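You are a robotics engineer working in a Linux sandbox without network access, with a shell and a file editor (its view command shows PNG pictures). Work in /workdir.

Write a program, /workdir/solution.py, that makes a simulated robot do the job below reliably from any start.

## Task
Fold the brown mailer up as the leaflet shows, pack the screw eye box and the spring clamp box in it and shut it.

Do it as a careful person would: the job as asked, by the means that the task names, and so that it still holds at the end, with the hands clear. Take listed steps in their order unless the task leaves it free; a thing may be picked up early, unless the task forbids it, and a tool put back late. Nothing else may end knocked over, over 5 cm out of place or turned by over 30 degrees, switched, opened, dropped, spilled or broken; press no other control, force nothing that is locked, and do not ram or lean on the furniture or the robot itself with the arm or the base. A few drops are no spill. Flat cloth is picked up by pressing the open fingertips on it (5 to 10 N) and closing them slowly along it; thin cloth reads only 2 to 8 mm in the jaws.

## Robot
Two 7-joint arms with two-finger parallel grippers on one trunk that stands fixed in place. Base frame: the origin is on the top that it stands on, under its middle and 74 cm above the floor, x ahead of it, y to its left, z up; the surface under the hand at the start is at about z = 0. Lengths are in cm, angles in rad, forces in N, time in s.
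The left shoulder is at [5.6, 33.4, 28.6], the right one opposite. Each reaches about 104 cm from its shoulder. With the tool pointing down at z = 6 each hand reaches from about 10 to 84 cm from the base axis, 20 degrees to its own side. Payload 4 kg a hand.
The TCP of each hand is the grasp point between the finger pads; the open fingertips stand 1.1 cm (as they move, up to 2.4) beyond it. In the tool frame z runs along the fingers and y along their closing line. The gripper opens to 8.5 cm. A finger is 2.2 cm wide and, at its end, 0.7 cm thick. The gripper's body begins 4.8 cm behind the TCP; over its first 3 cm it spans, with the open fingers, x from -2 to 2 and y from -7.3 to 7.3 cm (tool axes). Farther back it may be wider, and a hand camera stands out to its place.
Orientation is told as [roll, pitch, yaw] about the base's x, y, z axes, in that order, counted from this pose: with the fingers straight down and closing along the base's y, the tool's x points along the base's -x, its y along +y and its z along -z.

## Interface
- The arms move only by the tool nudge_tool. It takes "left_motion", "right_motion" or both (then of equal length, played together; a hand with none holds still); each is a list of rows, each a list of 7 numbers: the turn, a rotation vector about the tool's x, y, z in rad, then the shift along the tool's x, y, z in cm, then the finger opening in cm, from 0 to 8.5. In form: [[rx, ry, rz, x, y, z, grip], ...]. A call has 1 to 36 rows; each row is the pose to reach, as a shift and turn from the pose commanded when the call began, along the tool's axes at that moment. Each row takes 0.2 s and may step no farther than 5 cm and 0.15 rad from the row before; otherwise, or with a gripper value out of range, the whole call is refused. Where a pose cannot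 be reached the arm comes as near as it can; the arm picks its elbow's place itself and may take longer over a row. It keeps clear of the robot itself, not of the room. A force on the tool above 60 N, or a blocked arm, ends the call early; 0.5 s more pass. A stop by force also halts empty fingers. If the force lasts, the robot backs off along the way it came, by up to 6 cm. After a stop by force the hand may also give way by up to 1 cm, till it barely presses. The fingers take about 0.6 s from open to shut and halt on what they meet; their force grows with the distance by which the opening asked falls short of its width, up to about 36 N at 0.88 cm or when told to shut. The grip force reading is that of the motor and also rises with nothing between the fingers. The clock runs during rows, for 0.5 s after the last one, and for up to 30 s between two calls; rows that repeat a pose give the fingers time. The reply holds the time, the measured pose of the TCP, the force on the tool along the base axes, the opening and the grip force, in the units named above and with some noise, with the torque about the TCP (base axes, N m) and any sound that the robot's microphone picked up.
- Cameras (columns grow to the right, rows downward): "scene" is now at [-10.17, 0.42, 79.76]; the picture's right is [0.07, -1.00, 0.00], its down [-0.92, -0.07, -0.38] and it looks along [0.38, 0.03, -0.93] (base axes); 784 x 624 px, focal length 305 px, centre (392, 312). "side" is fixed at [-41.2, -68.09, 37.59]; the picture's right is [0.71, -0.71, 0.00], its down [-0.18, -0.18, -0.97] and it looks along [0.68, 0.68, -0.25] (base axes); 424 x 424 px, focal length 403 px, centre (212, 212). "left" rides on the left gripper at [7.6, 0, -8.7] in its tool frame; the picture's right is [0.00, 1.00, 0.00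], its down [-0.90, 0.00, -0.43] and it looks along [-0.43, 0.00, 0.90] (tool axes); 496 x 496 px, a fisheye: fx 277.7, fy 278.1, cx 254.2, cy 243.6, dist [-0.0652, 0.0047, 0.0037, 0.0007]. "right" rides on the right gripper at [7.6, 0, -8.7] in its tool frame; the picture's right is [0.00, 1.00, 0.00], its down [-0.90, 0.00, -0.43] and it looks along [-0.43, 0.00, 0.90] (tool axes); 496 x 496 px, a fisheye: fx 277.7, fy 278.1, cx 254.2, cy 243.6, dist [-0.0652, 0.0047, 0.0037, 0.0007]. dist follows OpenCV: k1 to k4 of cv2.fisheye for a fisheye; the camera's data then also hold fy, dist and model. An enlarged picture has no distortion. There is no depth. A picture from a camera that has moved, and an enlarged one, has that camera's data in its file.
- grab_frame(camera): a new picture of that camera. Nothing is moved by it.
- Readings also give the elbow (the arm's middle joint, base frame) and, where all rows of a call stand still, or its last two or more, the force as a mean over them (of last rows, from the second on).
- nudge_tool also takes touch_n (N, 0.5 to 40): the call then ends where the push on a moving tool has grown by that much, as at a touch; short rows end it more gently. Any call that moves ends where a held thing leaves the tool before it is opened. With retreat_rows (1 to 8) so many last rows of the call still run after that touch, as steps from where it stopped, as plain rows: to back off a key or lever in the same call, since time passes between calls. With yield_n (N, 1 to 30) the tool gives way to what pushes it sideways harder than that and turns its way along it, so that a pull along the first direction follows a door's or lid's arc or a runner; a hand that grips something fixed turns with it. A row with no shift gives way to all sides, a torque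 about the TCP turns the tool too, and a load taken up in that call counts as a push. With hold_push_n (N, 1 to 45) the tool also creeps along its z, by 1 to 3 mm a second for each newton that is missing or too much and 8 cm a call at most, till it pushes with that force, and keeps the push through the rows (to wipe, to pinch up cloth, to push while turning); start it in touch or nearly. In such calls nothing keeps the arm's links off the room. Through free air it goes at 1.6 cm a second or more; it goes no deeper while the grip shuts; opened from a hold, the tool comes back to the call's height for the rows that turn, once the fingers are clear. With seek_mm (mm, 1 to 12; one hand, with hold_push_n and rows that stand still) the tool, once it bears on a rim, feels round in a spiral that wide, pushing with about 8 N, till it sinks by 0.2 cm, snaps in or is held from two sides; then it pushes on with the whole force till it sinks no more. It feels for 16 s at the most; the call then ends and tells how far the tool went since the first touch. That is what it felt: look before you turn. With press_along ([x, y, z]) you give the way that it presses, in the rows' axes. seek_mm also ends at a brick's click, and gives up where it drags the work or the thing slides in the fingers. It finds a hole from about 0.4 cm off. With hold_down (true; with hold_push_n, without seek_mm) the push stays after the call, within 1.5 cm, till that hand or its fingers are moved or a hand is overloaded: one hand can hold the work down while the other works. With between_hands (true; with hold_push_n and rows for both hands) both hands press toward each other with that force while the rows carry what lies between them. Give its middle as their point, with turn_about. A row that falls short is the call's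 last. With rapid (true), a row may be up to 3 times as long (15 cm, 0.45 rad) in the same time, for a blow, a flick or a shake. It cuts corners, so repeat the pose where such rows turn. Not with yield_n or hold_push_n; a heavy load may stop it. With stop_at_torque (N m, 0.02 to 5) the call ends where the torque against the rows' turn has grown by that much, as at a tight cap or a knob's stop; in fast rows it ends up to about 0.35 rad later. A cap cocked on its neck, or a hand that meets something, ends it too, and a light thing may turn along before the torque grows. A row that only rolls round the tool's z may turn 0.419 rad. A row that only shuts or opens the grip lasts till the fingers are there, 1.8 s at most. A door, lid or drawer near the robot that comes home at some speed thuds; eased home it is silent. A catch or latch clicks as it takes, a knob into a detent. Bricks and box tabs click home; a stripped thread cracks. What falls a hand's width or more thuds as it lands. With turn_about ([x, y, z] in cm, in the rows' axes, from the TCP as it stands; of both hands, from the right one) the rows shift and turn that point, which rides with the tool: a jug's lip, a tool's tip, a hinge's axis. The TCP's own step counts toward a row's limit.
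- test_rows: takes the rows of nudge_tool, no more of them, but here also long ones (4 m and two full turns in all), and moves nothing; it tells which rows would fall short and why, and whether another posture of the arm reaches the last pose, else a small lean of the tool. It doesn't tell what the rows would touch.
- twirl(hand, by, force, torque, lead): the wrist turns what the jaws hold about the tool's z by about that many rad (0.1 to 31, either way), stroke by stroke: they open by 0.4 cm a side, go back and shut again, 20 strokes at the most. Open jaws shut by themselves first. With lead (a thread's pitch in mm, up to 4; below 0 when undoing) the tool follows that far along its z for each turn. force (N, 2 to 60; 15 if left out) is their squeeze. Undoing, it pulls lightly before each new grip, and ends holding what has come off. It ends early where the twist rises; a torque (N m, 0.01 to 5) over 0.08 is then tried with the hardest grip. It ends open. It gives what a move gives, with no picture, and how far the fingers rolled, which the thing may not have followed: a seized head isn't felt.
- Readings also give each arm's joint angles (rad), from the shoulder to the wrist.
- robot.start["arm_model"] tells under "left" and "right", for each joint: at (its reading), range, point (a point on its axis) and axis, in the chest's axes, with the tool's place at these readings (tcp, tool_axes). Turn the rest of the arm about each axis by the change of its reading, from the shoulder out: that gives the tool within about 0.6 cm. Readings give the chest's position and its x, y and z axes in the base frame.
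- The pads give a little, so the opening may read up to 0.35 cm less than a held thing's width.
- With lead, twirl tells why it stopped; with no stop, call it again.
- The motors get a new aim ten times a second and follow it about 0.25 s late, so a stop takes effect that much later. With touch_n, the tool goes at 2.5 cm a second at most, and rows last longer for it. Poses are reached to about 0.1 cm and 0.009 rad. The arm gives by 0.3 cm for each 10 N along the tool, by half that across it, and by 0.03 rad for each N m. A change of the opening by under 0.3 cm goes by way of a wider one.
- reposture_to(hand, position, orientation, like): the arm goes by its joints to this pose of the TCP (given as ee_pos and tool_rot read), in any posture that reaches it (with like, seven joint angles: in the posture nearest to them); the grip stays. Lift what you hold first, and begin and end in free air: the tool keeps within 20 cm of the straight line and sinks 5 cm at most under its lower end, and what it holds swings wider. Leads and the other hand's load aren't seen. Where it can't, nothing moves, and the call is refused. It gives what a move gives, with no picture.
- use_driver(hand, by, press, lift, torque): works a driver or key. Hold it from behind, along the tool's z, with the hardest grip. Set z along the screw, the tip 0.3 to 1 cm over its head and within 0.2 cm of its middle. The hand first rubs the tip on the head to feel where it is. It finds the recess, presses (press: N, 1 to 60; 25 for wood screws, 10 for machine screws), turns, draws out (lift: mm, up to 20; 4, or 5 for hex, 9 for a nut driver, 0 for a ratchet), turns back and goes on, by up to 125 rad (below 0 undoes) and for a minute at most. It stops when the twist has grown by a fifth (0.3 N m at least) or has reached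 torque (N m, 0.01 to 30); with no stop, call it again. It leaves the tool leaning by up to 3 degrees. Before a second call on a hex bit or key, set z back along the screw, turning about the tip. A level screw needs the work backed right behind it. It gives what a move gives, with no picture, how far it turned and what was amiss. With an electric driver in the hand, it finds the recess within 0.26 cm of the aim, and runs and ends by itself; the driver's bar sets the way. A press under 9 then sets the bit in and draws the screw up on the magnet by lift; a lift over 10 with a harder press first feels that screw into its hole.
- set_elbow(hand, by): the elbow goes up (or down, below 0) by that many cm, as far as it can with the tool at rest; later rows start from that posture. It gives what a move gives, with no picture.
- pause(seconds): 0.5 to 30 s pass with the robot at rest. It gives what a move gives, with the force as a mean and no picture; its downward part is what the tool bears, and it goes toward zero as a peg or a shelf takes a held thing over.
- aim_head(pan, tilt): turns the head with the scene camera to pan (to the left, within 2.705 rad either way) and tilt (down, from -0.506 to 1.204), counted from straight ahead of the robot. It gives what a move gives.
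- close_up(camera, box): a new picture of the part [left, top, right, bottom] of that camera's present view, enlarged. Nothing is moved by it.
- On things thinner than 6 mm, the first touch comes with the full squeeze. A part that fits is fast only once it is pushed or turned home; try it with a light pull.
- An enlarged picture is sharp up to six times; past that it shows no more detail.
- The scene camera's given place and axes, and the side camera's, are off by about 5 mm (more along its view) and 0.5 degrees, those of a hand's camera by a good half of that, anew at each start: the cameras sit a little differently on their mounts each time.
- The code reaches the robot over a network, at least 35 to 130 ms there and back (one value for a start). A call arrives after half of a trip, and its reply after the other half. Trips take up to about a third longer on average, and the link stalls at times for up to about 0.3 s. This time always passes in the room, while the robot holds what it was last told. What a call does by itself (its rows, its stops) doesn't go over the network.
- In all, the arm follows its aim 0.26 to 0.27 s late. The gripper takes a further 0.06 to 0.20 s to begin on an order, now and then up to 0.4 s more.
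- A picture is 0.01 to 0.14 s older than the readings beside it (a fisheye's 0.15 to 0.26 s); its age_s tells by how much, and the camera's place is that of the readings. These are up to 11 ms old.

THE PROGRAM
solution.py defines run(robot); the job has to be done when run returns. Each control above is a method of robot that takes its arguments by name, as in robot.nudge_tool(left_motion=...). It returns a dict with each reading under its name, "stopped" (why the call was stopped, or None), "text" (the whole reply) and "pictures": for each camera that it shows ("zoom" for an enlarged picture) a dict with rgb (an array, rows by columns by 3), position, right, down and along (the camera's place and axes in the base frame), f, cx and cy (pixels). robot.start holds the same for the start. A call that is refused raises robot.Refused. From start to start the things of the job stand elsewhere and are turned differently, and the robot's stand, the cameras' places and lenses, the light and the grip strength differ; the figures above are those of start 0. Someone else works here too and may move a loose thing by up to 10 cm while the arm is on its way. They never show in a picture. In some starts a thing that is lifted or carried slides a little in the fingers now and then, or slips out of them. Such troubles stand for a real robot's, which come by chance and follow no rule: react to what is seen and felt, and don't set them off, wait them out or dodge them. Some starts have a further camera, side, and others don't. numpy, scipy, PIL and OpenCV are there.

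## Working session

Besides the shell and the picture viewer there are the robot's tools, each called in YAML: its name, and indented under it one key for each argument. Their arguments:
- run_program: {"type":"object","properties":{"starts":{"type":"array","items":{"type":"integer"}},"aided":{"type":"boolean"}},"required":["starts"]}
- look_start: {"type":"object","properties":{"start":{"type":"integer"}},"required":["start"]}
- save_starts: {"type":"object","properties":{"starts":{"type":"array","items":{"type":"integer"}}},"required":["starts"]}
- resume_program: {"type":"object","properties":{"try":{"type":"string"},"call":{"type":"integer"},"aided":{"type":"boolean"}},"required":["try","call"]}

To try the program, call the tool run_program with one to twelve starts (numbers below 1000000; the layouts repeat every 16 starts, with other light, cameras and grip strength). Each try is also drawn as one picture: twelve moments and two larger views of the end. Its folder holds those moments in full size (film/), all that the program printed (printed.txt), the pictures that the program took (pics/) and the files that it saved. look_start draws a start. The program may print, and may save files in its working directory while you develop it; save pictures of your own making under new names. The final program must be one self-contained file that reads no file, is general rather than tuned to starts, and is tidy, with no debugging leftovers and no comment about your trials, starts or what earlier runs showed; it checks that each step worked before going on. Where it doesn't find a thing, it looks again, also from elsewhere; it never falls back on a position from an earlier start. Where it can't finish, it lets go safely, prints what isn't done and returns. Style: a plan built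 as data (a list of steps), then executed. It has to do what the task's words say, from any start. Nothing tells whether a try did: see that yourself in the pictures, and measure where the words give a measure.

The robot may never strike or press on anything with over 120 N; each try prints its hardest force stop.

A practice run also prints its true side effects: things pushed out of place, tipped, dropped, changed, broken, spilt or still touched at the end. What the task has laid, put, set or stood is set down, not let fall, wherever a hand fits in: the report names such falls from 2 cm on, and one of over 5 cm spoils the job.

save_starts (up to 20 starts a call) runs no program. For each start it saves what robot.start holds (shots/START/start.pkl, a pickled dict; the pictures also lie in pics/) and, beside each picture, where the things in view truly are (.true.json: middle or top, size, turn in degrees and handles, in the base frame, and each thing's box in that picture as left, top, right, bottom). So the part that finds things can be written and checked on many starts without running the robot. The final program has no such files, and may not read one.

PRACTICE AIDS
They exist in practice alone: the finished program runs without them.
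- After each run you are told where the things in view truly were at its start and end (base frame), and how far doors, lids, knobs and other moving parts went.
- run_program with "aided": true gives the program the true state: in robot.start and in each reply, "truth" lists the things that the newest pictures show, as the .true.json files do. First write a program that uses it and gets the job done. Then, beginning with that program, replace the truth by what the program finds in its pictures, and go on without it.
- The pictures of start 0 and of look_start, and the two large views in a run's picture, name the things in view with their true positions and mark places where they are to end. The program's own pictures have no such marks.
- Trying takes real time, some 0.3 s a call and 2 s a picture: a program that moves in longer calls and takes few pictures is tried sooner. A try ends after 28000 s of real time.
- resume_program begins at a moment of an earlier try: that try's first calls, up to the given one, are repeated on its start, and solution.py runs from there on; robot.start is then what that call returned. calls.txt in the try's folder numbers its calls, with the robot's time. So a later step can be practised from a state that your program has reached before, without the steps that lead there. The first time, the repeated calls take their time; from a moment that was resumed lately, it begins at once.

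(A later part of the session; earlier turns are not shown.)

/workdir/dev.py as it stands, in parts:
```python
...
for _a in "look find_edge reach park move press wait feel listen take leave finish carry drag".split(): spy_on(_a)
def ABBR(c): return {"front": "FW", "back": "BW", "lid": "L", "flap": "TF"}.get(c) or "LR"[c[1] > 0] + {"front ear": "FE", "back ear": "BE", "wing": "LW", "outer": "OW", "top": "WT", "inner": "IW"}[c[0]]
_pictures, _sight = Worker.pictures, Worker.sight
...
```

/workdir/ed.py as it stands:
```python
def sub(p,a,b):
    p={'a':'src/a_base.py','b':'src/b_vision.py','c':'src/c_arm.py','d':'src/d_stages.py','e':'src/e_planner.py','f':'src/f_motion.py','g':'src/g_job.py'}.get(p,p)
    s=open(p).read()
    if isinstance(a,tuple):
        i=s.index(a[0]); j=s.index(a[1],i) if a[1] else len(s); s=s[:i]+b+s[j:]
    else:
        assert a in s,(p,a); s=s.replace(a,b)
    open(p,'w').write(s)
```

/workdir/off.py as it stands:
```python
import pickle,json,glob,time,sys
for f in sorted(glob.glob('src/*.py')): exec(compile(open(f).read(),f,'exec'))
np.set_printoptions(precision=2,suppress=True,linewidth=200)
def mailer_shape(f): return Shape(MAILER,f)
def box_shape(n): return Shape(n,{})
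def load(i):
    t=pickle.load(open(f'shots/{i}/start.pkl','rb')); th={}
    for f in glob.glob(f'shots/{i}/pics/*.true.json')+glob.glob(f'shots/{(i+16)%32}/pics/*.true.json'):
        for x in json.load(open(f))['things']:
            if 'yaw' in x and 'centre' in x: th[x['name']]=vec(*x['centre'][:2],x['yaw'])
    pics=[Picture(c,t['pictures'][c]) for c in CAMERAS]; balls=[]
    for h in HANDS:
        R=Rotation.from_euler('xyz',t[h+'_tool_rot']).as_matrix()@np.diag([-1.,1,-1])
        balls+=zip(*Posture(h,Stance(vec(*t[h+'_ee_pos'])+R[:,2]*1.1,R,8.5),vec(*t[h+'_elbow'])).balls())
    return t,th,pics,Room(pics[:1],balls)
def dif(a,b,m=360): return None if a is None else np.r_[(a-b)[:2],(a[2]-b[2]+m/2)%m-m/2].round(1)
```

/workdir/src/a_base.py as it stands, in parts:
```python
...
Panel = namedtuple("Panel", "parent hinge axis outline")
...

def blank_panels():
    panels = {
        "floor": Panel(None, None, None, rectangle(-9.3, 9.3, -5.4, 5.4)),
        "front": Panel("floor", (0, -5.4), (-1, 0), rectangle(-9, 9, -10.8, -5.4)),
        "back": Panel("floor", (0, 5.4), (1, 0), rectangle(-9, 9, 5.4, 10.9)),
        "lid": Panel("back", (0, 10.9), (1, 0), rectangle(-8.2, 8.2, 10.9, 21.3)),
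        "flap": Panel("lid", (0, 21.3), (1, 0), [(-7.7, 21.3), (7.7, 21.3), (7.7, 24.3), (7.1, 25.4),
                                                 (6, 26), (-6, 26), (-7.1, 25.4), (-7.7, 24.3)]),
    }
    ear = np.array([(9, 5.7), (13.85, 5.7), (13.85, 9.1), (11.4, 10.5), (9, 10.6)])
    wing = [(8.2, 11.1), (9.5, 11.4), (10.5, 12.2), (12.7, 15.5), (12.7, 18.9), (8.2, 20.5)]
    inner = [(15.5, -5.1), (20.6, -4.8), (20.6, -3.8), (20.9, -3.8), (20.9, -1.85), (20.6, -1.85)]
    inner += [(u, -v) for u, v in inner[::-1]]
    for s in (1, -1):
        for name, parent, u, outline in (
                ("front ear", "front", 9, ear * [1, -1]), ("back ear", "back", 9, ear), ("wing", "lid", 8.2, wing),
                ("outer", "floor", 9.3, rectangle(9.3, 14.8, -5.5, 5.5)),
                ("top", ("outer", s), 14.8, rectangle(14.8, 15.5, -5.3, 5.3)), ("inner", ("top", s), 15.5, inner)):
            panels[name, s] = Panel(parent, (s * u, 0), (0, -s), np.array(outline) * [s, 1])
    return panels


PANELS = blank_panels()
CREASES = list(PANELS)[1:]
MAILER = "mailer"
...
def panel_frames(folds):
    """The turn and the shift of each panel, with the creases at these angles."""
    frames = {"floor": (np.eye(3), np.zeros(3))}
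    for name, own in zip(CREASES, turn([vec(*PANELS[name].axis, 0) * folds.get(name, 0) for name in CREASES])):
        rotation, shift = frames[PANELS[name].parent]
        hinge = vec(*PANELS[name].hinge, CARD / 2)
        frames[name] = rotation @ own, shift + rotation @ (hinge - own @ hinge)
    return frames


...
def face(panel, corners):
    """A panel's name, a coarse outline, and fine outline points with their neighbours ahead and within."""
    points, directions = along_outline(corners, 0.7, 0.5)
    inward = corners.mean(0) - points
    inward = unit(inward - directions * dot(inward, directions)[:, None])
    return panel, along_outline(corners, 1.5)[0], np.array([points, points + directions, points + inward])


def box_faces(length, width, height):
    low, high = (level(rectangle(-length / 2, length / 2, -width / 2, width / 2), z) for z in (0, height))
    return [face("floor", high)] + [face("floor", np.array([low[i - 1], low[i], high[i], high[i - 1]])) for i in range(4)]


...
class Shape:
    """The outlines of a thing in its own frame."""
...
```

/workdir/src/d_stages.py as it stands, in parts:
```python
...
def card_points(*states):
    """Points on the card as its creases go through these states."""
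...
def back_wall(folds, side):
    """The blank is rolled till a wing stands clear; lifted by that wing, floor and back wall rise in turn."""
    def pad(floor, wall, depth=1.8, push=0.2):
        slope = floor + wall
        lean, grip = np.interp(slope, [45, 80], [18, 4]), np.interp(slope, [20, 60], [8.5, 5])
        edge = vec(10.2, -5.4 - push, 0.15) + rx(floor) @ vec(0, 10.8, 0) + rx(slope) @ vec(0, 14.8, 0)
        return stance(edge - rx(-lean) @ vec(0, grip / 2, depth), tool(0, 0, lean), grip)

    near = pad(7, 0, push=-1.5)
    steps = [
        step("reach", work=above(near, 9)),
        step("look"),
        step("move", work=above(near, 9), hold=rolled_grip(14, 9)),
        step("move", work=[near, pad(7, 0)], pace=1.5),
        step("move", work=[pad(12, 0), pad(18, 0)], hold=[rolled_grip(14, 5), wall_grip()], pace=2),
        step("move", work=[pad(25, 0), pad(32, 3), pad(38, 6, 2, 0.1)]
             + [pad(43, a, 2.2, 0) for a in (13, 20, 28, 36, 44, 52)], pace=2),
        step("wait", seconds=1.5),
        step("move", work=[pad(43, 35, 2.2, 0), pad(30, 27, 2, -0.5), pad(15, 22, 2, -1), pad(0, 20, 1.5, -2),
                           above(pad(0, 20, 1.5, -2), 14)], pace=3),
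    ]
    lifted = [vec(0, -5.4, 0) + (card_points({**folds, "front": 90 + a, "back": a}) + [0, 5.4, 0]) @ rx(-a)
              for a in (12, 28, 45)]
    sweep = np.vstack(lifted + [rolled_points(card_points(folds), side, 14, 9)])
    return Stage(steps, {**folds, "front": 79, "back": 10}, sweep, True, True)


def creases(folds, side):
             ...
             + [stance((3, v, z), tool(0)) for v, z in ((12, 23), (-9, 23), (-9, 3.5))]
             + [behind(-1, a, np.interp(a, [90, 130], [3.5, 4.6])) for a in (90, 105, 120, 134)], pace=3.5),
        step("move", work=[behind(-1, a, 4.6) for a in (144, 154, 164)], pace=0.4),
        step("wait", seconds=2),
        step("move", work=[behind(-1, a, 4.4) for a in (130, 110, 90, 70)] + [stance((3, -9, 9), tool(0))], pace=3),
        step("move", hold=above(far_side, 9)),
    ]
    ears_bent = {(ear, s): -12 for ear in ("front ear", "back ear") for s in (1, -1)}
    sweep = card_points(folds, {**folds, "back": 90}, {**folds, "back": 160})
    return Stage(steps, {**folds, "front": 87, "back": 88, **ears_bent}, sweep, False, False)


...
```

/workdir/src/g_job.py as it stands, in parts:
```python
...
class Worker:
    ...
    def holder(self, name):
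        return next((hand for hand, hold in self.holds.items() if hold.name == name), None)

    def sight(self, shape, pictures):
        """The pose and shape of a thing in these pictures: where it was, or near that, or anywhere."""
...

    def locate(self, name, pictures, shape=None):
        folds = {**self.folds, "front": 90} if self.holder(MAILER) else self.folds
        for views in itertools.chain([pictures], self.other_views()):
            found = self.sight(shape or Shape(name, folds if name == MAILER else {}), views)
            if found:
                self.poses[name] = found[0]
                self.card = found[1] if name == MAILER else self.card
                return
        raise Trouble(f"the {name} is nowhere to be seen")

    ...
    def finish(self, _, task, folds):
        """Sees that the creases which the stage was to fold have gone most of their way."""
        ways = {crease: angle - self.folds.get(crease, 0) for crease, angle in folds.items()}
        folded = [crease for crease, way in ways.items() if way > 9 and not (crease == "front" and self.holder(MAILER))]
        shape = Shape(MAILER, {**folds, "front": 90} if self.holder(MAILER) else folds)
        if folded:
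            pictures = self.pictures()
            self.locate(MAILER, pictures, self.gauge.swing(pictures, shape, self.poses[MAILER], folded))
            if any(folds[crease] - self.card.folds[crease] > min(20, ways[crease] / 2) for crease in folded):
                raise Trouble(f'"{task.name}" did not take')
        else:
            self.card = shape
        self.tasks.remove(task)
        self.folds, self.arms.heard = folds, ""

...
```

View /workdir/v/o.png

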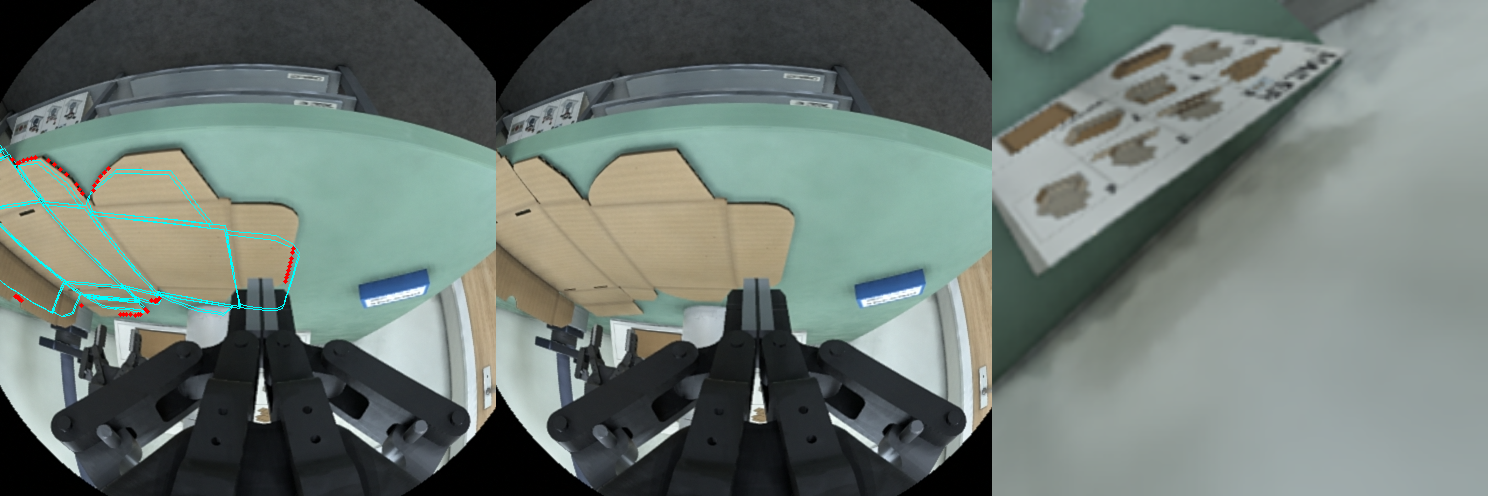

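```bash
cd /workdir && cat > /tmp/e.py <<'EOF'
from ed import sub
sub('a','Panel(None, None, None, rect','Panel("table", (0, 5.4), (-1, 0), rect')
sub('a','CREASES = list(PANELS)[1:]','CREASES = list(PANELS)')
sub('a','frames = {"floor": (np','frames = {"table": (np')
sub('a','''[face("floor", high)] + [face("floor", np''','''[face("table", high)] + [face("table", np''')
sub('a','def blank_panels():\n','def blank_panels():\n    """Each panel turns on a crease of the same name. The floor tips up while the lid outweighs it."""\n')
sub('d','"front": 79, "back": 10}','"front": 79, "back": 9, "floor": 7}')
sub('d','{**folds, "front": 87, "back": 88, **ears_bent}','{**flat, "front": 87, "back": 88, **ears_bent}')
sub('d','''    sweep = card_points(folds, {**folds, "back": 90}, {**folds, "back": 160})''','''    flat = {**folds, "floor": 0}
    sweep = card_points(flat, {**flat, "back": 90}, {**flat, "back": 160})''')
sub('g','''    def locate(self, name, pictures, shape=None):
        folds = {**self.folds, "front": 90} if self.holder(MAILER) else self.folds
''','''    def expected(self, folds):
        return Shape(MAILER, {**folds, "front": 90, "floor": 0} if self.holder(MAILER) else folds)

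    def locate(self, name, pictures, shape=None):
        shape = shape or (self.expected(self.folds) if name == MAILER else Shape(name, {}))
''')
sub('g','self.sight(shape or Shape(name, folds if name == MAILER else {}), views)','self.sight(shape, views)')
sub('g','shape = Shape(MAILER, {**folds, "front": 90} if self.holder(MAILER) else folds)\n        if folded','shape = self.expected(folds)\n        if folded')
sub('g','if way > 9 and','if way > 8 and')
sub('dev.py','{"front": "FW",','{"floor": "fl", "front": "FW",')
EOF
python3 - < /tmp/e.py; ./mk 9 0; (V=1 ./dr 0 4 21 7 8 9 12 13 14 15 > /tmp/dr.txt 2>&1 &)
```

```text
16:06:50
```

run_program:
  starts: [1,3,10]
  aided: true

```text
start 1: the program ran to its end; ended at 328 s after 172 calls; force stops 0; side effects: parcel front is still touched; picture: runs/058_start1/film.png
truly, at the start (base frame, cm): brown mailer middle [22.4, -18.3, 0.2], turned 121.0 degrees; screw eye box middle [19.0, -56.7, 1.0], turned 118.0 degrees; brown mailer inside top [22.1, -18.5, 0.3], turned 121.0 degrees; spring clamp box middle [17.7, 12.7, 0.9], turned -158.0 degrees; brown mailer front wall middle [29.4, -14.1, 0.2], turned to 0.0 degrees (shut 90.0, open 0.0); brown mailer right front ear middle [23.3, -4.4, 0.2], turned to -0.0 degrees (shut 90.0, open 0.0); brown mailer left front ear middle [35.2, -23.8, 0.2], turned to -0.0 degrees (shut 90.0, open 0.0); brown mailer right outer wall middle [16.1, -8.0, 0.2], turned to -0.0 degrees (shut 90.0, open 0.0); brown mailer right wall top middle [14.5, -5.4, 0.2], turned to 0.0 degrees (shut 90.0, open 0.0); brown mailer right inner wall middle [12.9, -2.8, 0.2], turned to 0.0 degrees (shut 90.0, open 0.0); brown mailer left outer wall middle [28.7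, -28.6, 0.2], turned to -0.0 degrees (shut 90.0, open 0.0); brown mailer left wall top middle [30.3, -31.3, 0.2], turned to 0.0 degrees (shut 90.0, open 0.0); brown mailer back wall middle [15.5, -22.6, 0.2], turned to -0.0 degrees (shut 90.0, open 0.0); brown mailer right back ear middle [9.7, -12.8, 0.2], turned to 0.0 degrees (shut 90.0, open 0.0); brown mailer left inner wall middle [31.9, -33.9, 0.2], turned to 0.0 degrees (shut 90.0, open 0.0); brown mailer left back ear middle [21.5, -32.2, 0.2], turned to 0.0 degrees (shut 90.0, open 0.0)
truly, at the end (base frame, cm): brown mailer middle [28.4, -14.4, 0.2], turned 82.0 degrees; screw eye box middle [19.0, -56.7, 1.0], turned 118.0 degrees; brown mailer inside top [28.0, -14.4, 0.3], turned 82.0 degrees; spring clamp box middle [17.7, 12.7, 0.9], turned -158.0 degrees; brown mailer left front ear middle [30.1, -23.8, 2.8], turned to 90.2 degrees (shut 90.0, open 0.0); brown mailer right inner wall middle [30.0, -3.8, 6.5], turned to 59.4 degrees (shut 90.0, open 0.0); brown mailer front wall middle [33.7, -15.2, 2.9], turned to 90.0 degrees (shut 90.0, open 0.0); brown mailer right lid wing middle [23.8, -3.5, 10.9], turned to -13.1 degrees (shut 90.0, open 0.0); brown mailer right wall top middle [30.3, -1.6, 4.7], turned to 37.0 degrees (shut 90.0, open 0.0); brown mailer right back ear middle [26.3, -4.9, 3.1], turned to 87.6 degrees (shut 90.0, open 0.0); brown mailer right front ear middle [32.7, -5.9, 2.8], turned to 87.3 degrees (shut 90.0, open 0.0); brown mailer right outer wall middle [30.0, -3.4, 2.3], turned to 49.6 degrees (shut 90.0, open 0.0); brown mailer left outer wall middle [26.6, -26.4, 0.2], turned to 0.7 degrees (shut 90.0, open 0.0); brown mailer left back ear middle [23.6, -23.0, 3.1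], turned to 84.3 degrees (shut 90.0, open 0.0); brown mailer lid middle [22.7, -13.6, 10.8], turned to 14.0 degrees (shut 90.0, open 0.0); brown mailer left wall top middle [26.1, -29.4, 0.2], turned to 1.2 degrees (shut 90.0, open 0.0)
truly, parts that move: brown mailer front wall turns from 90 (shut) to 0 (open) degrees: 0 at the start, 0 to 141.1 on the way, 90 at the end; brown mailer right front ear turns from 90 (shut) to 0 (open) degrees: -0 at the start, -9.6 to 158.1 on the way, 87.3 at the end; brown mailer left front ear turns from 90 (shut) to 0 (open) degrees: -0 at the start, -9.6 to 163.3 on the way, 90.2 at the end; brown mailer right outer wall turns from 90 (shut) to 0 (open) degrees: -0 at the start, -0 to 89.9 on the way, 49.6 at the end; brown mailer right wall top turns from 90 (shut) to 0 (open) degrees: 0 at the start, -0.3 to 69.4 on the way, 37 at the end; brown mailer right inner wall turns from 90 (shut) to 0 (open) degrees: 0 at the start, 0 to 110.6 on the way, 59.4 at the end; brown mailer left outer wall turns from 90 (shut) to 0 (open) degrees: -0 at the start, -0.1 to 4.8 on the way, 0.7 at the end; brown mailer left wall top turns from 90 (shut) to 0 (open) degrees: 0 at the start, -0.1 to 1.6 on the way, 1.2 at the end

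start 3: the program ran to its end; ended at 73 s after 32 calls; force stops 1, the hardest at 60 N; side effects: parcel is still touched; parcel back is still touched; picture: runs/058_start3/film.png
truly, at the start (base frame, cm): brown mailer middle [27.8, 42.7, 0.2], turned -123.0 degrees; screw eye box middle [60.3, 56.1, 1.0], turned 28.0 degrees; brown mailer inside top [28.2, 42.5, 0.3], turned -123.0 degrees; spring clamp box middle [12.6, 10.2, 0.9], turned 116.0 degrees; brown mailer left back ear middle [40.8, 47.8, 0.2], turned to 0.0 degrees (shut 90.0, open 0.0); brown mailer left lid wing middle [47.0, 42.3, 0.2], turned to 0.0 degrees (shut 90.0, open 0.0); brown mailer left wall top middle [36.2, 55.4, 0.2], turned to 0.0 degrees (shut 90.0, open 0.0); brown mailer left outer wall middle [34.5, 52.8, 0.2], turned to -0.0 degrees (shut 90.0, open 0.0); brown mailer left inner wall middle [37.9, 57.9, 0.2], turned to 0.0 degrees (shut 90.0, open 0.0); brown mailer back wall middle [34.6, 38.2, 0.2], turned to -0.0 degrees (shut 90.0, open 0.0); brown mailer lid middle [41.3, 33.8, 0.2], turned to -0.0 degrees (shut 90.0, open 0.0); brown mailer right lid wing middle [35.7, 25.3, 0.2], turned to 0.0 degrees (shut 90.0, open 0.0); brown mailer left front ear middle [27.4, 56.6, 0.2], turned to -0.0 degrees (shut 90.0, open 0.0); leaflet middle [63.2, 21.3, 13.3], turned -126.0 degrees; brown mailer tuck flap middle [47.6, 29.6, 0.2], turned to -0.0 degrees (shut 90.0, open 0.0); brown mailer right back ear middle [28.2, 28.8, 0.2], turned to 0.0 degrees (shut 90.0, open 0.0)
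truly, at the end (base frame, cm): brown mailer middle [30.7, 42.9, 0.2], turned -138.0 degrees; screw eye box middle [60.3, 56.1, 1.0], turned 28.0 degrees; brown mailer inside top [31.0, 42.6, 0.3], turned -138.0 degrees; spring clamp box middle [12.6, 10.2, 0.9], turned 116.0 degrees; brown mailer front wall middle [25.2, 48.9, 0.2], turned to 0.1 degrees (shut 90.0, open 0.0); brown mailer back wall middle [36.2, 36.8, 0.2], turned to -0.0 degrees (shut 90.0, open 0.0); brown mailer left front ear middle [33.7, 56.4, 0.2], turned to 0.0 degrees (shut 90.0, open 0.0); brown mailer right outer wall middle [21.8, 34.7, 0.2], turned to 0.8 degrees (shut 90.0, open 0.0); brown mailer right back ear middle [27.7, 29.3, 0.2], turned to 1.2 degrees (shut 90.0, open 0.0); brown mailer right wall top middle [19.5, 32.6, 0.2], turned to -0.0 degrees (shut 90.0, open 0.0); brown mailer right front ear middle [16.9, 41.1, 0.2], turned to 0.0 degrees (shut 90.0, open 0.0); brown mailer lid middle [41.6, 30.9, 0.2], turned to 0.0 degrees (shut 90.0, open 0.0); brown mailer left outer wall middle [39.6, 51.0, 0.2], turned to 0.5 degrees (shut 90.0, open 0.0); brown mailer left back ear middle [44.5, 44.6, 0.2], turned to 0.7 degrees (shut 90.0, open 0.0); brown mailer right lid wing middle [34.1, 24.0, 0.2], turned to 0.3 degrees (shut 90.0, open 0.0); brown mailer right inner wall middle [17.2, 30.6, 0.3], turned to -0.0 degrees (shut 90.0, open 0.0)
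truly, parts that move: brown mailer left back ear turns from 90 (shut) to 0 (open) degrees: 0 at the start, 0 to 0.7 on the way, 0.7 at the end; brown mailer left lid wing turns from 90 (shut) to 0 (open) degrees: 0 at the start, 0 to 0.1 on the way, 0.1 at the end; brown mailer left wall top turns from 90 (shut) to 0 (open) degrees: 0 at the start, -0.1 to 0.1 on the way, 0.1 at the end; brown mailer left outer wall turns from 90 (shut) to 0 (open) degrees: -0 at the start, -0 to 0.5 on the way, 0.5 at the end; brown mailer left inner wall turns from 90 (shut) to 0 (open) degrees: 0 at the start, -0.1 to 0.1 on the way, -0.1 at the end; brown mailer back wall turns from 90 (shut) to 0 (open) degrees: -0 at the start, -0 to -0 on the way, -0 at the end; brown mailer lid turns from 90 (shut) to 0 (open) degrees: -0 at the start, -0 to -0 on the way, 0 at the end; brown mailer right lid wing turns from 90 (shut) to 0 (open) degrees: 0 at the start, 0 to 0.3 on the way, 0.3 at the end

start 10: the program ran to its end; ended at 307 s after 161 calls; force stops 0; side effects: parcel front is still touched; parcel left back ear is still touched; picture: runs/058_start10/film.png
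truly, at the start (base frame, cm): brown mailer middle [33.5, 41.2, 0.2], turned 99.0 degrees; screw eye box middle [55.4, 52.7, 1.0], turned -155.0 degrees; brown mailer inside top [33.1, 41.1, 0.3], turned 99.0 degrees; spring clamp box middle [20.1, 15.7, 0.9], turned -155.0 degrees; leaflet middle [52.5, 10.1, 13.3], turned -143.0 degrees; brown mailer left inner wall middle [36.5, 23.2, 0.2], turned to 0.0 degrees (shut 90.0, open 0.0); brown mailer left wall top middle [36.0, 26.2, 0.2], turned to 0.0 degrees (shut 90.0, open 0.0); brown mailer right front ear middle [39.6, 53.7, 0.2], turned to -0.0 degrees (shut 90.0, open 0.0); brown mailer right wall top middle [31.0, 56.2, 0.2], turned to 0.0 degrees (shut 90.0, open 0.0); brown mailer right inner wall middle [30.5, 59.2, 0.2], turned to 0.0 degrees (shut 90.0, open 0.0); brown mailer right outer wall middle [31.5, 53.1, 0.2], turned to -0.0 degrees (shut 90.0, open 0.0); brown mailer left outer wall middle [35.5, 29.3, 0.2], turned to -0.0 degrees (shut 90.0, open 0.0); brown mailer left back ear middle [27.5, 28.7, 0.2], turned to 0.0 degrees (shut 90.0, open 0.0); brown mailer front wall middle [41.5, 42.5, 0.2], turned to 0.0 degrees (shut 90.0, open 0.0); brown mailer right back ear middle [23.8, 51.1, 0.2], turned to 0.0 degrees (shut 90.0, open 0.0); brown mailer left front ear middle [43.3, 31.3, 0.2], turned to -0.0 degrees (shut 90.0, open 0.0)
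truly, at the end (base frame, cm): brown mailer middle [30.1, 31.7, 0.5], turned 74.0 degrees; screw eye box middle [23.1, -3.2, 1.0], turned -120.0 degrees; brown mailer inside top [29.7, 31.8, 0.6], turned 74.0 degrees; spring clamp box middle [29.3, -19.1, 0.9], turned -90.0 degrees; brown mailer left back ear middle [19.7, 22.8, 1.6], turned to 6.3 degrees (shut 90.0, open 0.0); brown mailer right front ear middle [35.4, 39.7, 3.3], turned to 83.9 degrees (shut 90.0, open 0.0); brown mailer front wall middle [35.1, 30.2, 3.2], turned to 92.7 degrees (shut 90.0, open 0.0); brown mailer left lid wing middle [17.9, 24.3, 8.1], turned to -0.9 degrees (shut 90.0, open 0.0); brown mailer left outer wall middle [26.8, 20.0, 0.2], turned to 2.2 degrees (shut 90.0, open 0.0); brown mailer left wall top middle [26.0, 17.1, 0.2], turned to -0.2 degrees (shut 90.0, open 0.0); brown mailer left inner wall middle [25.1, 14.2, 0.2], turned to 0.2 degrees (shut 90.0, open 0.0); brown mailer right outer wall middle [33.4, 43.3, 0.8], turned to -0.7 degrees (shut 90.0, open 0.0); brown mailer left front ear middle [32.1, 19.2, 2.7], turned to -0.9 degrees (shut 90.0, open 0.0); brown mailer right wall top middle [34.2, 46.3, 0.9], turned to 0.0 degrees (shut 90.0, open 0.0); brown mailer back wall middle [22.5, 33.8, 1.8], turned to 29.1 degrees (shut 90.0, open 0.0); brown mailer lid middle [20.7, 34.1, 8.3], turned to 67.4 degrees (shut 90.0, open 0.0)
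truly, parts that move: brown mailer left inner wall turns from 90 (shut) to 0 (open) degrees: 0 at the start, -0.1 to 0.5 on the way, 0.2 at the end; brown mailer left wall top turns from 90 (shut) to 0 (open) degrees: 0 at the start, -0.2 to 1.3 on the way, -0.2 at the end; brown mailer right front ear turns from 90 (shut) to 0 (open) degrees: -0 at the start, -0.1 to 153.1 on the way, 83.9 at the end; brown mailer right wall top turns from 90 (shut) to 0 (open) degrees: 0 at the start, -0.1 to 0 on the way, 0 at the end; brown mailer right inner wall turns from 90 (shut) to 0 (open) degrees: 0 at the start, -0.1 to 0 on the way, -0 at the end; brown mailer right outer wall turns from 90 (shut) to 0 (open) degrees: -0 at the start, -0.7 to 0.5 on the way, -0.7 at the end; brown mailer left outer wall turns from 90 (shut) to 0 (open) degrees: -0 at the start, -0 to 2.7 on the way, 2.2 at the end; brown mailer left back ear turns from 90 (shut) to 0 (open) degrees: 0 at the start, 0 to 6.3 on the way, 6.3 at the end
```

```bash
cd /workdir; ./lg 1 72 130 | grep -v "take\|reach"; ./lg 3 6 130; ./lg 10 66 130 | grep -v "take\|reach"; grep -v "  drag" /tmp/dr.txt | cut -c1-330
```

```text
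runs/058_start1
#75 t148 move R[-10. 0.9 20.3] F[1 3 1] g5.1 err[0.1 2.1 -0.8] BW=35 FW=140 LFE=-7 L=9 RFE=-7 
#76 t150 wait err[0.1 2. -0.8] 
#77 t153 move R[-10.3 16.6 14.] F[0 0 1] g8.5 BW=11 FW=89 LFE=-1 L=-1 RFE=-1 ROW=0 
#80 t153 finish raise the back wall 394/471,0.01
#81 t156 move L[5.4 -7. 8.9] F[1 -1 1] g5.0 FW=80 
#86 t161 look err[0.1 0. 0.] 293/308,0.00
#87 t162 move R[-9.7 23.3 1.1] F[1 0 -1] g0.0 L[19.3 -0. 1.4] F[0 1 -1] g6.0 RWT=0 
#89 t166 press L[19.4 0. 0.3] F[-2 -6 23] g6.3 
#90 t167 move R[-7. 22.9 2.4] F[-1 0 0] g0.0 BW=14 
#91 t173 move R[-4.2 0.1 4.6] F[-1 -1 5] g0.0 err[-0.9 -1.5 5.] BW=136 L=27 RLW=-13 
#92 t175 move R[-4.2 -0.7 3.4] F[-3 14 32] g0.0 err[-0.9 -1.4 5.] BW=148 FW=49 LBE=-21 L=24 RBE=-21 
#93 t179 wait err[-0.9 -1.3 5.] BW=157 FW=27 LBE=-57 L=20 RBE=-57 
#94 t186 move R[-3.6 -5. 3.6] F[1 -2 1] g0.0 err[-0.9 -1.8 5.] BW=90 FW=113 L=16 RBE=-26 
#95 t188 move R[-3.8 -3.8 2.] F[2 -2 14] g0.0 err[-0.9 -1.8 5.] FW=139 LBE=-26 LFE=-4 RFE=-4 
#96 t191 wait err[-0.9 -1.8 5.] LFE=-10 RFE=-10 
#97 t193 move R[-3.2 -11. 8.9] F[0 0 -1] g0.0 err[-0.9 -1.8 5.] FW=80 LFE=-0 RFE=-0 
 ! 98 stopped in row 3 (left hand): the held thing left the tool; the commanded pose is now the measured one
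#99 t195 move L[18.2 -0.3 8.7] F[-1 1 0] g5.9 err[-0.9 -1.8 5.] 
 seen/true BW 100/90 LBE -12/-26 L -0/16 RLW 0/-13
#102 t195 finish crease both walls 135/149,0.02
 seen/true BW 99/90 LBE -12/-26 L 2/16 RLW -0/-13
#107 t202 look err[0.1 0.1 -0.8] 184/207,0.01
#108 t206 move L[5.4 -5.4 1.4] F[0 1 0] g0.3 FW=90 
#110 t210 carry err[-0.1 0.1 -0.5] BW=87 
 unseen 114 mailer ((284), 349, 0.09)
 seen/true LFE -10/-0 RLW -0/-13
#117 t212 look err[-0. -0.1 -0.3] 250/267,0.01
#118 t228 move R[-3.7 2.9 1.1] F[0 0 0] g4.1 BW=81 LBE=153 
#119 t230 wait 
#120 t232 move R[-11.6 -8.5 2.5] F[1 1 0] g0.0 LBE=84 
#121 t235 move R[-6.1 -3.2 2.4] F[-1 0 0] g0.0 LFE=163 
#122 t237 wait 
#123 t238 move R[-9. -1.9 9.2] F[-1 0 -1] g0.0 LFE=91 
 seen/true L 2/15 RLW -0/-13
#126 t238 finish fold in the left ears 199/227,0.05
#127 t241 move L[5.5 -7. 8.9] F[-1 1 0] g5.0 FW=80 
 seen/true L 2/15 RLW -1/-13
#134 t252 look err[0.1 -0. 0.] 263/317,0.04
#135 t256 move R[-5.2 -5.4 1.4] F[0 1 0] g0.3 FW=90 
#138 t261 carry err[0.2 0.1 -0.5] 
 seen/true L 0/14 RLW 0/-13
#146 t279 look err[0.1 0.1 -0.4] 333/372,0.05
#147 t288 move L[3.6 3.2 1.1] F[2 -1 0] g4.0 BW=77 RBE=158 
#148 t290 wait 
#149 t293 move L[11.3 -8.3 2.5] F[-1 0 0] g0.0 RBE=88 
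#150 t295 move L[6.2 -2.7 2.5] F[0 1 0] g0.0 RFE=158 
#151 t297 wait 
#152 t299 move L[9. -1.5 9.1] F[0 0 1] g0.0 RFE=88 
 seen/true BW 88/78 L -0/14 RLW 0/-13
#155 t299 finish fold in the right ears 323/342,0.02
#159 t308 carry err[0.1 0.1 0.5] 
 seen/true L -0/14 RLW -0/-13
#163 t310 look err[0.2 0. 0.2] 345/382,0.01
#164 t312 move L[22. -0.2 2.4] F[0 -1 0] g0.0 R[-5.4 -5.4 3.6] F[-1 0 0] g0.3 FW=83 LOW=5 
#165 t313 move L[20.8 -0.3 2.9] F[0 0 0] g0.0 
#166 t314 move L[19.7 -0.7 3.2] F[2 1 1] g0.0 R[-5.3 -5.4 1.4] F[-2 -1 6] g0.3 FW=90 LOW=1 RIW=10 ROW=18 RWT=11 
#167 t317 move L[11. -0.5 9.3] F[1 0 0] g0.0 RIW=5 ROW=84 RWT=5 
#168 t321 move L[9. -1.3 2.5] F[-1 0 5] g0.9 BW=81 RIW=111 ROW=90 RWT=69 
#169 t324 move L[9.1 0.1 6.8] F[0 -1 0] g0.0 RIW=68 ROW=50 RWT=42 
#171 t327 press L[8.9 0.1 6.1] F[0 1 11] g0.0 RBE=91 RIW=73 RWT=46 
#172 t328 move L[9.2 0.2 9.1] F[0 0 0] g0.0 RBE=88 RIW=60 RWT=37 
TROUBLE 172 roll in the right wall listen there was no click
#172 t328 listen 
END 172 327.7 44 BW=81 FW=90 LBE=84 LFE=90 L=14 RBE=88 RFE=87 RIW=60 RLW=-13 ROW=50 RWT=37
runs/058_start3
#31 t72 press L[-2.3 -9.7 0.2] F[-1 -1 2] g3.5 
 ! 32 stopped in row 4 (right hand): the force on the tool passed its limit at 60 N (the readings are from after the stop); the co
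TROUBLE 32 raise the front wall press an arm stopped short (stopped in row 4 (right hand): the force on the tool passed its limit 
#32 t73 press L[-2. -9.2 0.2] F[0 0 0] g3.5 
#32 t73 find_edge L[-2. -9.2 0.2] F[0 0 0] g3.5 
END 32 73.4 27 
runs/058_start10
#66 t134 finish raise the front wall err[-0.7 -0.1 -0.6] 272/353,0.02
#69 t142 carry err[-0.4 0.1 -0.5] 
#70 t144 move L[4.7 -8.2 8.7] F[0 0 0] g5.0 err[-0.6 -1.3 -0.5] FW=51 
#78 t164 look err[-0. 0.1 -0.1] 527/566,0.00
#79 t172 move R[-5.5 -5.5 2.2] F[0 3 8] g0.3 err[-0.1 -0.5 -0.1] FW=88 
#86 t178 look err[0.1 0.1 0.1] 392/451,0.01
#87 t180 move L[10.6 17.5 8.9] F[1 1 -1] g8.5 R[-5.6 -5.4 2.7] F[0 1 0] g0.3 err[0.4 0.6 0.1] LOW=3 
#88 t182 move L[10.8 16. 2.8] F[1 2 -1] g8.5 err[0.5 0.7 0.1] 
#89 t183 move L[10.7 15.1 7.5] F[3 5 0] g8.5 R[-5.5 -5.3 2.1] F[-6 -7 10] g0.3 err[0.4 0.7 0.1] BW=10 FW=96 L=8 RLW=3 
#90 t187 move L[10.4 0.3 20.4] F[0 1 0] g5.0 err[0.2 1.6 0.1] BW=52 FW=128 L=11 
#91 t189 wait err[0.2 1.6 0.1] 
#92 t193 move L[10.5 17.2 14.] F[0 1 0] g8.5 BW=17 FW=90 L=-0 
#95 t193 finish raise the back wall 397/455,0.02
#97 t196 carry err[-0.3 -0.1 -0.5] 
#98 t199 move R[-5.7 -7.7 9.3] F[0 -1 0] g5.0 FW=71 
#103 t204 look err[-0.1 0.1 -0.5] 219/285,0.06
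#104 t205 move L[9.7 23.3 0.9] F[1 -1 -1] g0.0 R[-19.1 0.4 1.3] F[1 1 0] g6.0 
#107 t209 press R[-19.3 0.4 0.3] F[-5 -5 22] g6.2 LOW=-0 
#108 t211 move L[7.2 23.1 2.1] F[0 -1 0] g0.0 
#109 t216 move L[2.8 2.5 4.5] F[0 -1 2] g0.0 BW=44 L=133 
#110 t218 move L[2.9 0.9 2.5] F[-2 1 14] g0.0 BW=66 FW=31 LLW=-3 L=137 RLW=-3 TF=-26 
#111 t222 wait 
#112 t229 move L[2.9 -2.6 3.2] F[1 0 -1] g0.0 BW=24 FW=51 L=64 
#113 t232 move L[2.9 -1.4 1.4] F[0 0 0] g0.0 
#114 t234 wait 
#115 t236 move L[2.6 -8.7 8.7] F[1 0 0] g0.0 
 ! 116 stopped in row 3 (right hand): the held thing left the tool; the commanded pose is now the measured one
#117 t238 move R[-19.5 0.1 8.8] F[0 0 -1] g6.0 
 seen/true BW 74/24 RBE -12/0 LBE -12/1 L -0/64 TF -0/-26
#120 t238 finish crease both walls 160/185,0.07
 seen/true BW 75/24 RBE -16/0 LBE -11/1 L -0/64 TF -0/-10 RLW -36/-1 LLW -23/-1
#125 t244 look err[-0. 0.1 -0.3] 218/245,0.06
#126 t249 move R[-5.5 -5.4 1.5] F[0 0 2] g0.3 BW=27 FW=90 
#128 t252 carry err[0. 0. -0.5] 
 seen/true BW 80/28 RBE -12/0 LBE -12/1 L -0/66 TF -0/-10
#132 t255 look err[0. 0.1 -0.2] 200/267,0.02
#133 t262 move L[4. 3.3 1.3] F[-1 0 0] g4.1 L=67 
#134 t264 wait 
#135 t267 move L[11.7 -8.2 2.8] F[0 0 -1] g0.0 
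#136 t269 move L[6.6 -2.7 2.7] F[0 1 0] g0.0 RFE=153 
#137 t271 wait 
#138 t273 move L[9.3 -1.4 9.3] F[0 0 1] g0.0 RFE=84 
 seen/true BW 81/25 RBE 87/-2 LBE -13/1 L -0/67 TF -0/-10
#141 t273 finish fold in the right ears 193/233,0.04
#145 t278 carry err[0.1 0.1 -0.5] 
#146 t281 move R[-5.3 -7.8 9.] F[0 -1 -1] g5.0 err[0. -0.6 0.5] FW=66 
 seen/true BW 80/26 LBE -14/1 L 0/67 TF 0/-10 RLW -36/-1
#153 t291 look err[-0. -0. -0.6] 274/314,0.06
#154 t296 move L[5.3 -5.4 1.5] F[-2 0 3] g0.3 FW=90 
#156 t300 carry err[-0.2 0.1 -0.5] 
 seen/true BW 94/27 RBE 87/-1 LBE -12/1 L 0/67 TF 0/-10
#160 t302 look err[0. 0. -0.4] 140/154,0.06
#161 t307 move R[-12.6 6.3 1.7] F[-21 18 12] g4.8 err[-1.2 2.4 -4.4] FW=93 LBE=6 
END 161 307.4 31 BW=29 FW=93 LBE=6 L=67 RFE=84 TF=-10
4 860 Lscr PUT(50,34) Lspr PUT(36,46) DRAG(8,12,-93) DRAG(14,10,-233) L- fron >>>(18,-25,147) L+ >(30,-33,147) back >(30,-37,157) R- >>>(32,-49,87) crea R- >>(28,-37,157) L+ ears >>(18,-23,147) L- >>>>>(20,18,37) R- >(18,20,27) ears >(20,20,37) side L+ >>(26,20,87) side >>(22,12,87) Lscr pack Lspr pack R+ >>(18,14,-153) flap >>>
4 ok 656.0 s
0 390 Rspr PUT(47,-51) DRAG(15,4,-219) DRAG(19,4,-219) R- fron >>>(25,-21,161) L+ >(29,-21,171) back crea R- >(31,-21,141) ears[Lj71.0] >>(23,-17,151) L+ >(21,-17,151) ears side >(23,-17,151) R- >(29,-15,91) side >(25,-11,91) Lscr pack Rspr pack L- >(23,-11,-39) flap >(23,-3,91) shut
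   tight right -0.8 [ 46.  38.   4. -85.   0.  -0.] [  63.   52.    4. -102.   -5.    4.] 
 via [ 55.  44.   8. -94.  -2.   2.] 
 [9 9 9 9 9 9 9 9 9 9 9 9 9 9 9 9] 
 [5 5 5 5 5 5 5 5 5 5 4 4 4 5 5 5] 
 [ 5  5  5  6  6  5  4  3  3  2  1  0  0 -1 -1 -1] 
 [4 5 7 8 8 8 8 8 8 8 8 8 8 6 5 4]
0 ok 523.0 s
7 326 R- fron[Lj70.7] >>>>(26,-14,-178) L+ back >(28,-14,-178) crea[Lroom0.3] L+ >>(22,-14,152) ears R- >(28,-14,72) ears >(28,-14,82) side L+ >(28,-14,92) side >(28,-14,82) Rscr pack Rspr pack R- >(28,-14,72) flap[Loth0.8] >(28,-6,82) shut
7 ok 344.0 s
21 321 Lspr PUT(15,12) L+ fron >>>>>(41,32,21) R- back >(41,32,31) crea L+ >>>>>(29,30,111) ears >(29,30,101) R- >(31,30,91) ears side L+ >(31,32,91) side[arms0.9] >(43,32,61) Lscr pack Lspr pack L+ >(45,32,41) flap >(33,26,81) shut[Rfar1.1,Rj70.2,Rroom1.0]
21 ok 436.0 s
9 381 Rscr PUT(26,34) DRAG(18,-9,124) R- fron >(22,-11,-166) L+ back crea L+ >(22,-11,154) ears R- >>>>(24,-9,64) ears >(26,-7,84) side L+ >(26,-7,94) side >(26,-7,84) Rscr pack Rspr pack R- >(26,-17,74) flap[Lnear1.2] >>(26,-5,84) shut
9 ok 438.0 s
8 326 DRAG(22,-10,-192) L+ fron >(22,-10,-162) back crea L+ >(22,-14,148) ears R- >>(26,-14,78) ears >(26,-14,88) side >(26,-18,88) L+ side Rscr pack Rspr pack R- >(26,-20,78) flap[Lj70.9] >>(26,-4,88) shut
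8 ok 392.0 s
13 387 R- fron >>(24,-13,-170) L+ back crea L+ >(22,-13,150) ears R- >>(26,-13,70) ears >>(28,-15,90) side L+ side >(26,-15,90) Rscr pack Lspr pack R- >(26,-15,70) flap[Lnear1.0,Loth0.9] >>(26,-3,90) shut
13 ok 396.0 s
12 487 Rspr PUT(33,31) R- fron[Rroom0.7] >>>(19,-16,142) L+ >(31,-30,152) back >(31,-32,142) crea R- >(25,-30,132) ears[Lj70.5,Lroom0.4] >(25,-30,142) L+ ears >(23,-22,142) side >(21,-18,142) R- >(25,-6,82) side >(21,-8,82) Rscr pack Rspr pack L- >(21,-14,-48) flap >>(21,1,92) shut
12 ok 456.0 s
14 450 Rscr PUT(5,20) DRAG(19,-5,128) R- fron >>(23,-13,-172) L+ back crea L+ >>(21,-13,148) ears R- >>(23,-9,58) ears >(23,-5,78) side >(25,-5,88) L+ >(25,-5,98) side >(21,-5,78) Rscr pack Rspr pack L- >>(21,-9,-22) flap >>(25,-3,88) shut
14 ok 455.0 s
15 710 Lspr PUT(41,30) DRAG(17,4,56) L+ fron L- >>>(19,-30,146) L+ >(29,-34,146) back >(29,-40,146) R- >(29,-40,126) crea R- >(25,-36,106) ears[Lj70.0,Lroom0.2] >(25,-36,86) L+ ears[Lfar0.8] side >>>(19,-6,86) R- >>(23,-2,76) side >>(19,-6,86) Rscr pack Lspr pack L- >(19,-16,-54) flap >>>(19,-4,86) shut[Rnear1.0,Rj70.8]
15 ok 489.0 s
```

```bash
cd /workdir && ./lg 3 11 130 | head -7; grep -h -A7 "press" runs/058_start1/log.txt | sed -n '1,200p' | grep -B3 -A4 "F\[ *-\?[0-9] *-1[0-9] " | head -9 | cut -c1-120;  grep -B8 "finish raise the front" runs/058_start10/log.txt | cut -c1-120; grep -B12 "finish raise the front" runs/058_start10/log.txt | head -4| cut -c1-120; sed -n '/def sideup/,/^def [a-z]*(/p' st.py | cut -c1-260 | head -30
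```

```text
runs/058_start3
#19 t60 reach R[1.8 3.2 3.9] F[0 0 1] g6.5 L[-2.6 -9.6 4.1] F[0 -1 0] g3.5 
#22 t60 look err[-0. -0. -0.3] 303/367,0.01
#23 t61 move R[1.7 2.8 1.5] F[-1 0 -1] g6.5 L[-2.4 -10. 0.9] F[0 0 0] g3.5 
#28 t68 press R[1.6 2.8 0.5] F[11 4 32] g6.9 
#30 t71 press R[1.5 2.7 0.5] F[9 5 32] g6.8 
#31 t72 press L[-2.3 -9.7 0.2] F[-1 -1 2] g3.5 
#49 t105 press  R[-1.7  3.1  0.5] F[ 0 -1 36] g6.8   
#50 t106 press  R[-1.7  2.9  0.5] F[ 0  5 36] g6.8   
#55 t113 press  L[ 2.5 -9.7  0.2] F[1 0 4] g3.5   
#57 t116 press  L[ 2.5 -9.   0.2] F[ -1 -14   6] g3.7   
#58 t118 move  L[ 2.4 -7.6  3.9] F[  0 -11   4] g3.7  FW=43 
#59 t122 move  L[ 5.6 -4.6  3.9] F[ 0 -6  2] g3.6  FW=77 
#60 t125 move  L[ 5.5 -5.5  1.3] F[ 0 -1  0] g0.3  FW=90 
   ! 61 stopped in row 3 (right hand): the held thing left the tool; the commanded pose is now the measured one
#62 t127 move  R[-1.8  2.9  9.1] F[0 1 0] g6.5   
#60 t121 press  L[ 2.1 -9.4  0.2] F[-1  0  3] g3.5   
#61 t123 press  L[ 2.  -8.9  0.3] F[  2 -16   1] g3.7 err[-0.6 -0.  -0.6]  
#62 t126 move  L[ 2.  -7.3  4.1] F[  5 -10   5] g3.7 err[-0.6 -0.1 -0.6] FW=46 
#63 t130 move  L[ 4.8 -4.3  3.8] F[ 1 -6  0] g3.5 err[-0.6  0.  -0.6] FW=79 
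#64 t132 move  L[ 4.8 -5.4  1.2] F[-1 -2  2] g0.3 err[-0.6  0.  -0.6] FW=90 
   ! 65 stopped in row 3 (right hand): the held thing left the tool; the commanded pose is now the measured one
#66 t134 move  R[-2.1  2.5 10.5] F[1 1 0] g6.5 err[-0.7 -0.1 -0.6]  
#66 t134 take  L[ 4.7 -5.4  1.2] F[-1 -1  0] g0.2 err[-0.7 -0.1 -0.6]  
#66 t134 finish raise the front wall err[-0.7 -0.1 -0.6]  272/353,0.02
#52 t110 look  err[-0.1  0.1  0.4]  272/353,0.02
#53 t112 move  R[-2.   2.9  1.8] F[ 0 -1  0] g6.5 L[ 2.5 -9.7  1. ] F[ 0 -1  0] g3.5   
#58 t118 press  R[-1.9  3.1  0.6] F[-11   5  32] g6.8   
#59 t119 press  R[-1.9  2.9  0.6] F[-11   6  32] g6.8   
def sideup(b,h,o,sg,piv):
    H,RH=b.at(o,True)
    def roll(a): P=A(-sg*piv,0,0); return (P+ry(-sg*a)@(H-P),ry(-sg*a)@RH,0)
    def W(E,l,dl=2.3,gap=0):
        R=T(-90,sg*l,-5); return (A(*E)+R[:,2]*dl+ry(sg*l)@A(sg*(1.25+gap),0,0),R,0)
    def E(f): return A(sg*(9.3+11.3*cosd(f)+0.15*sind(f)),-0.4,0.15+11.3*sind(f))
    a=np.degrees(np.arcsin(6/(20.6+piv)))
    b.move(**{o:[roll(a)],h:[((24*sg,-1,12),)]},quiet=True); go(b,h,*W((20.3*sg,-0.4,5.4),25,gap=1.2),z=12)
    b.move(**{h:[W((20.3*sg,-0.4,5.4),25)]}); b.angles()
    b.move(**{o:[roll(a/2),roll(0)],h:[W((19.9*sg,-0.4,5.5),25),W(E(30),25)]}); b.angles()
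    b.move(**{h:[W(E(f),I(f,[30,80],[25,0])) for f in(45,60,75,90)]},v=2.5); b.angles()

def rollin(b,h,sg):
```

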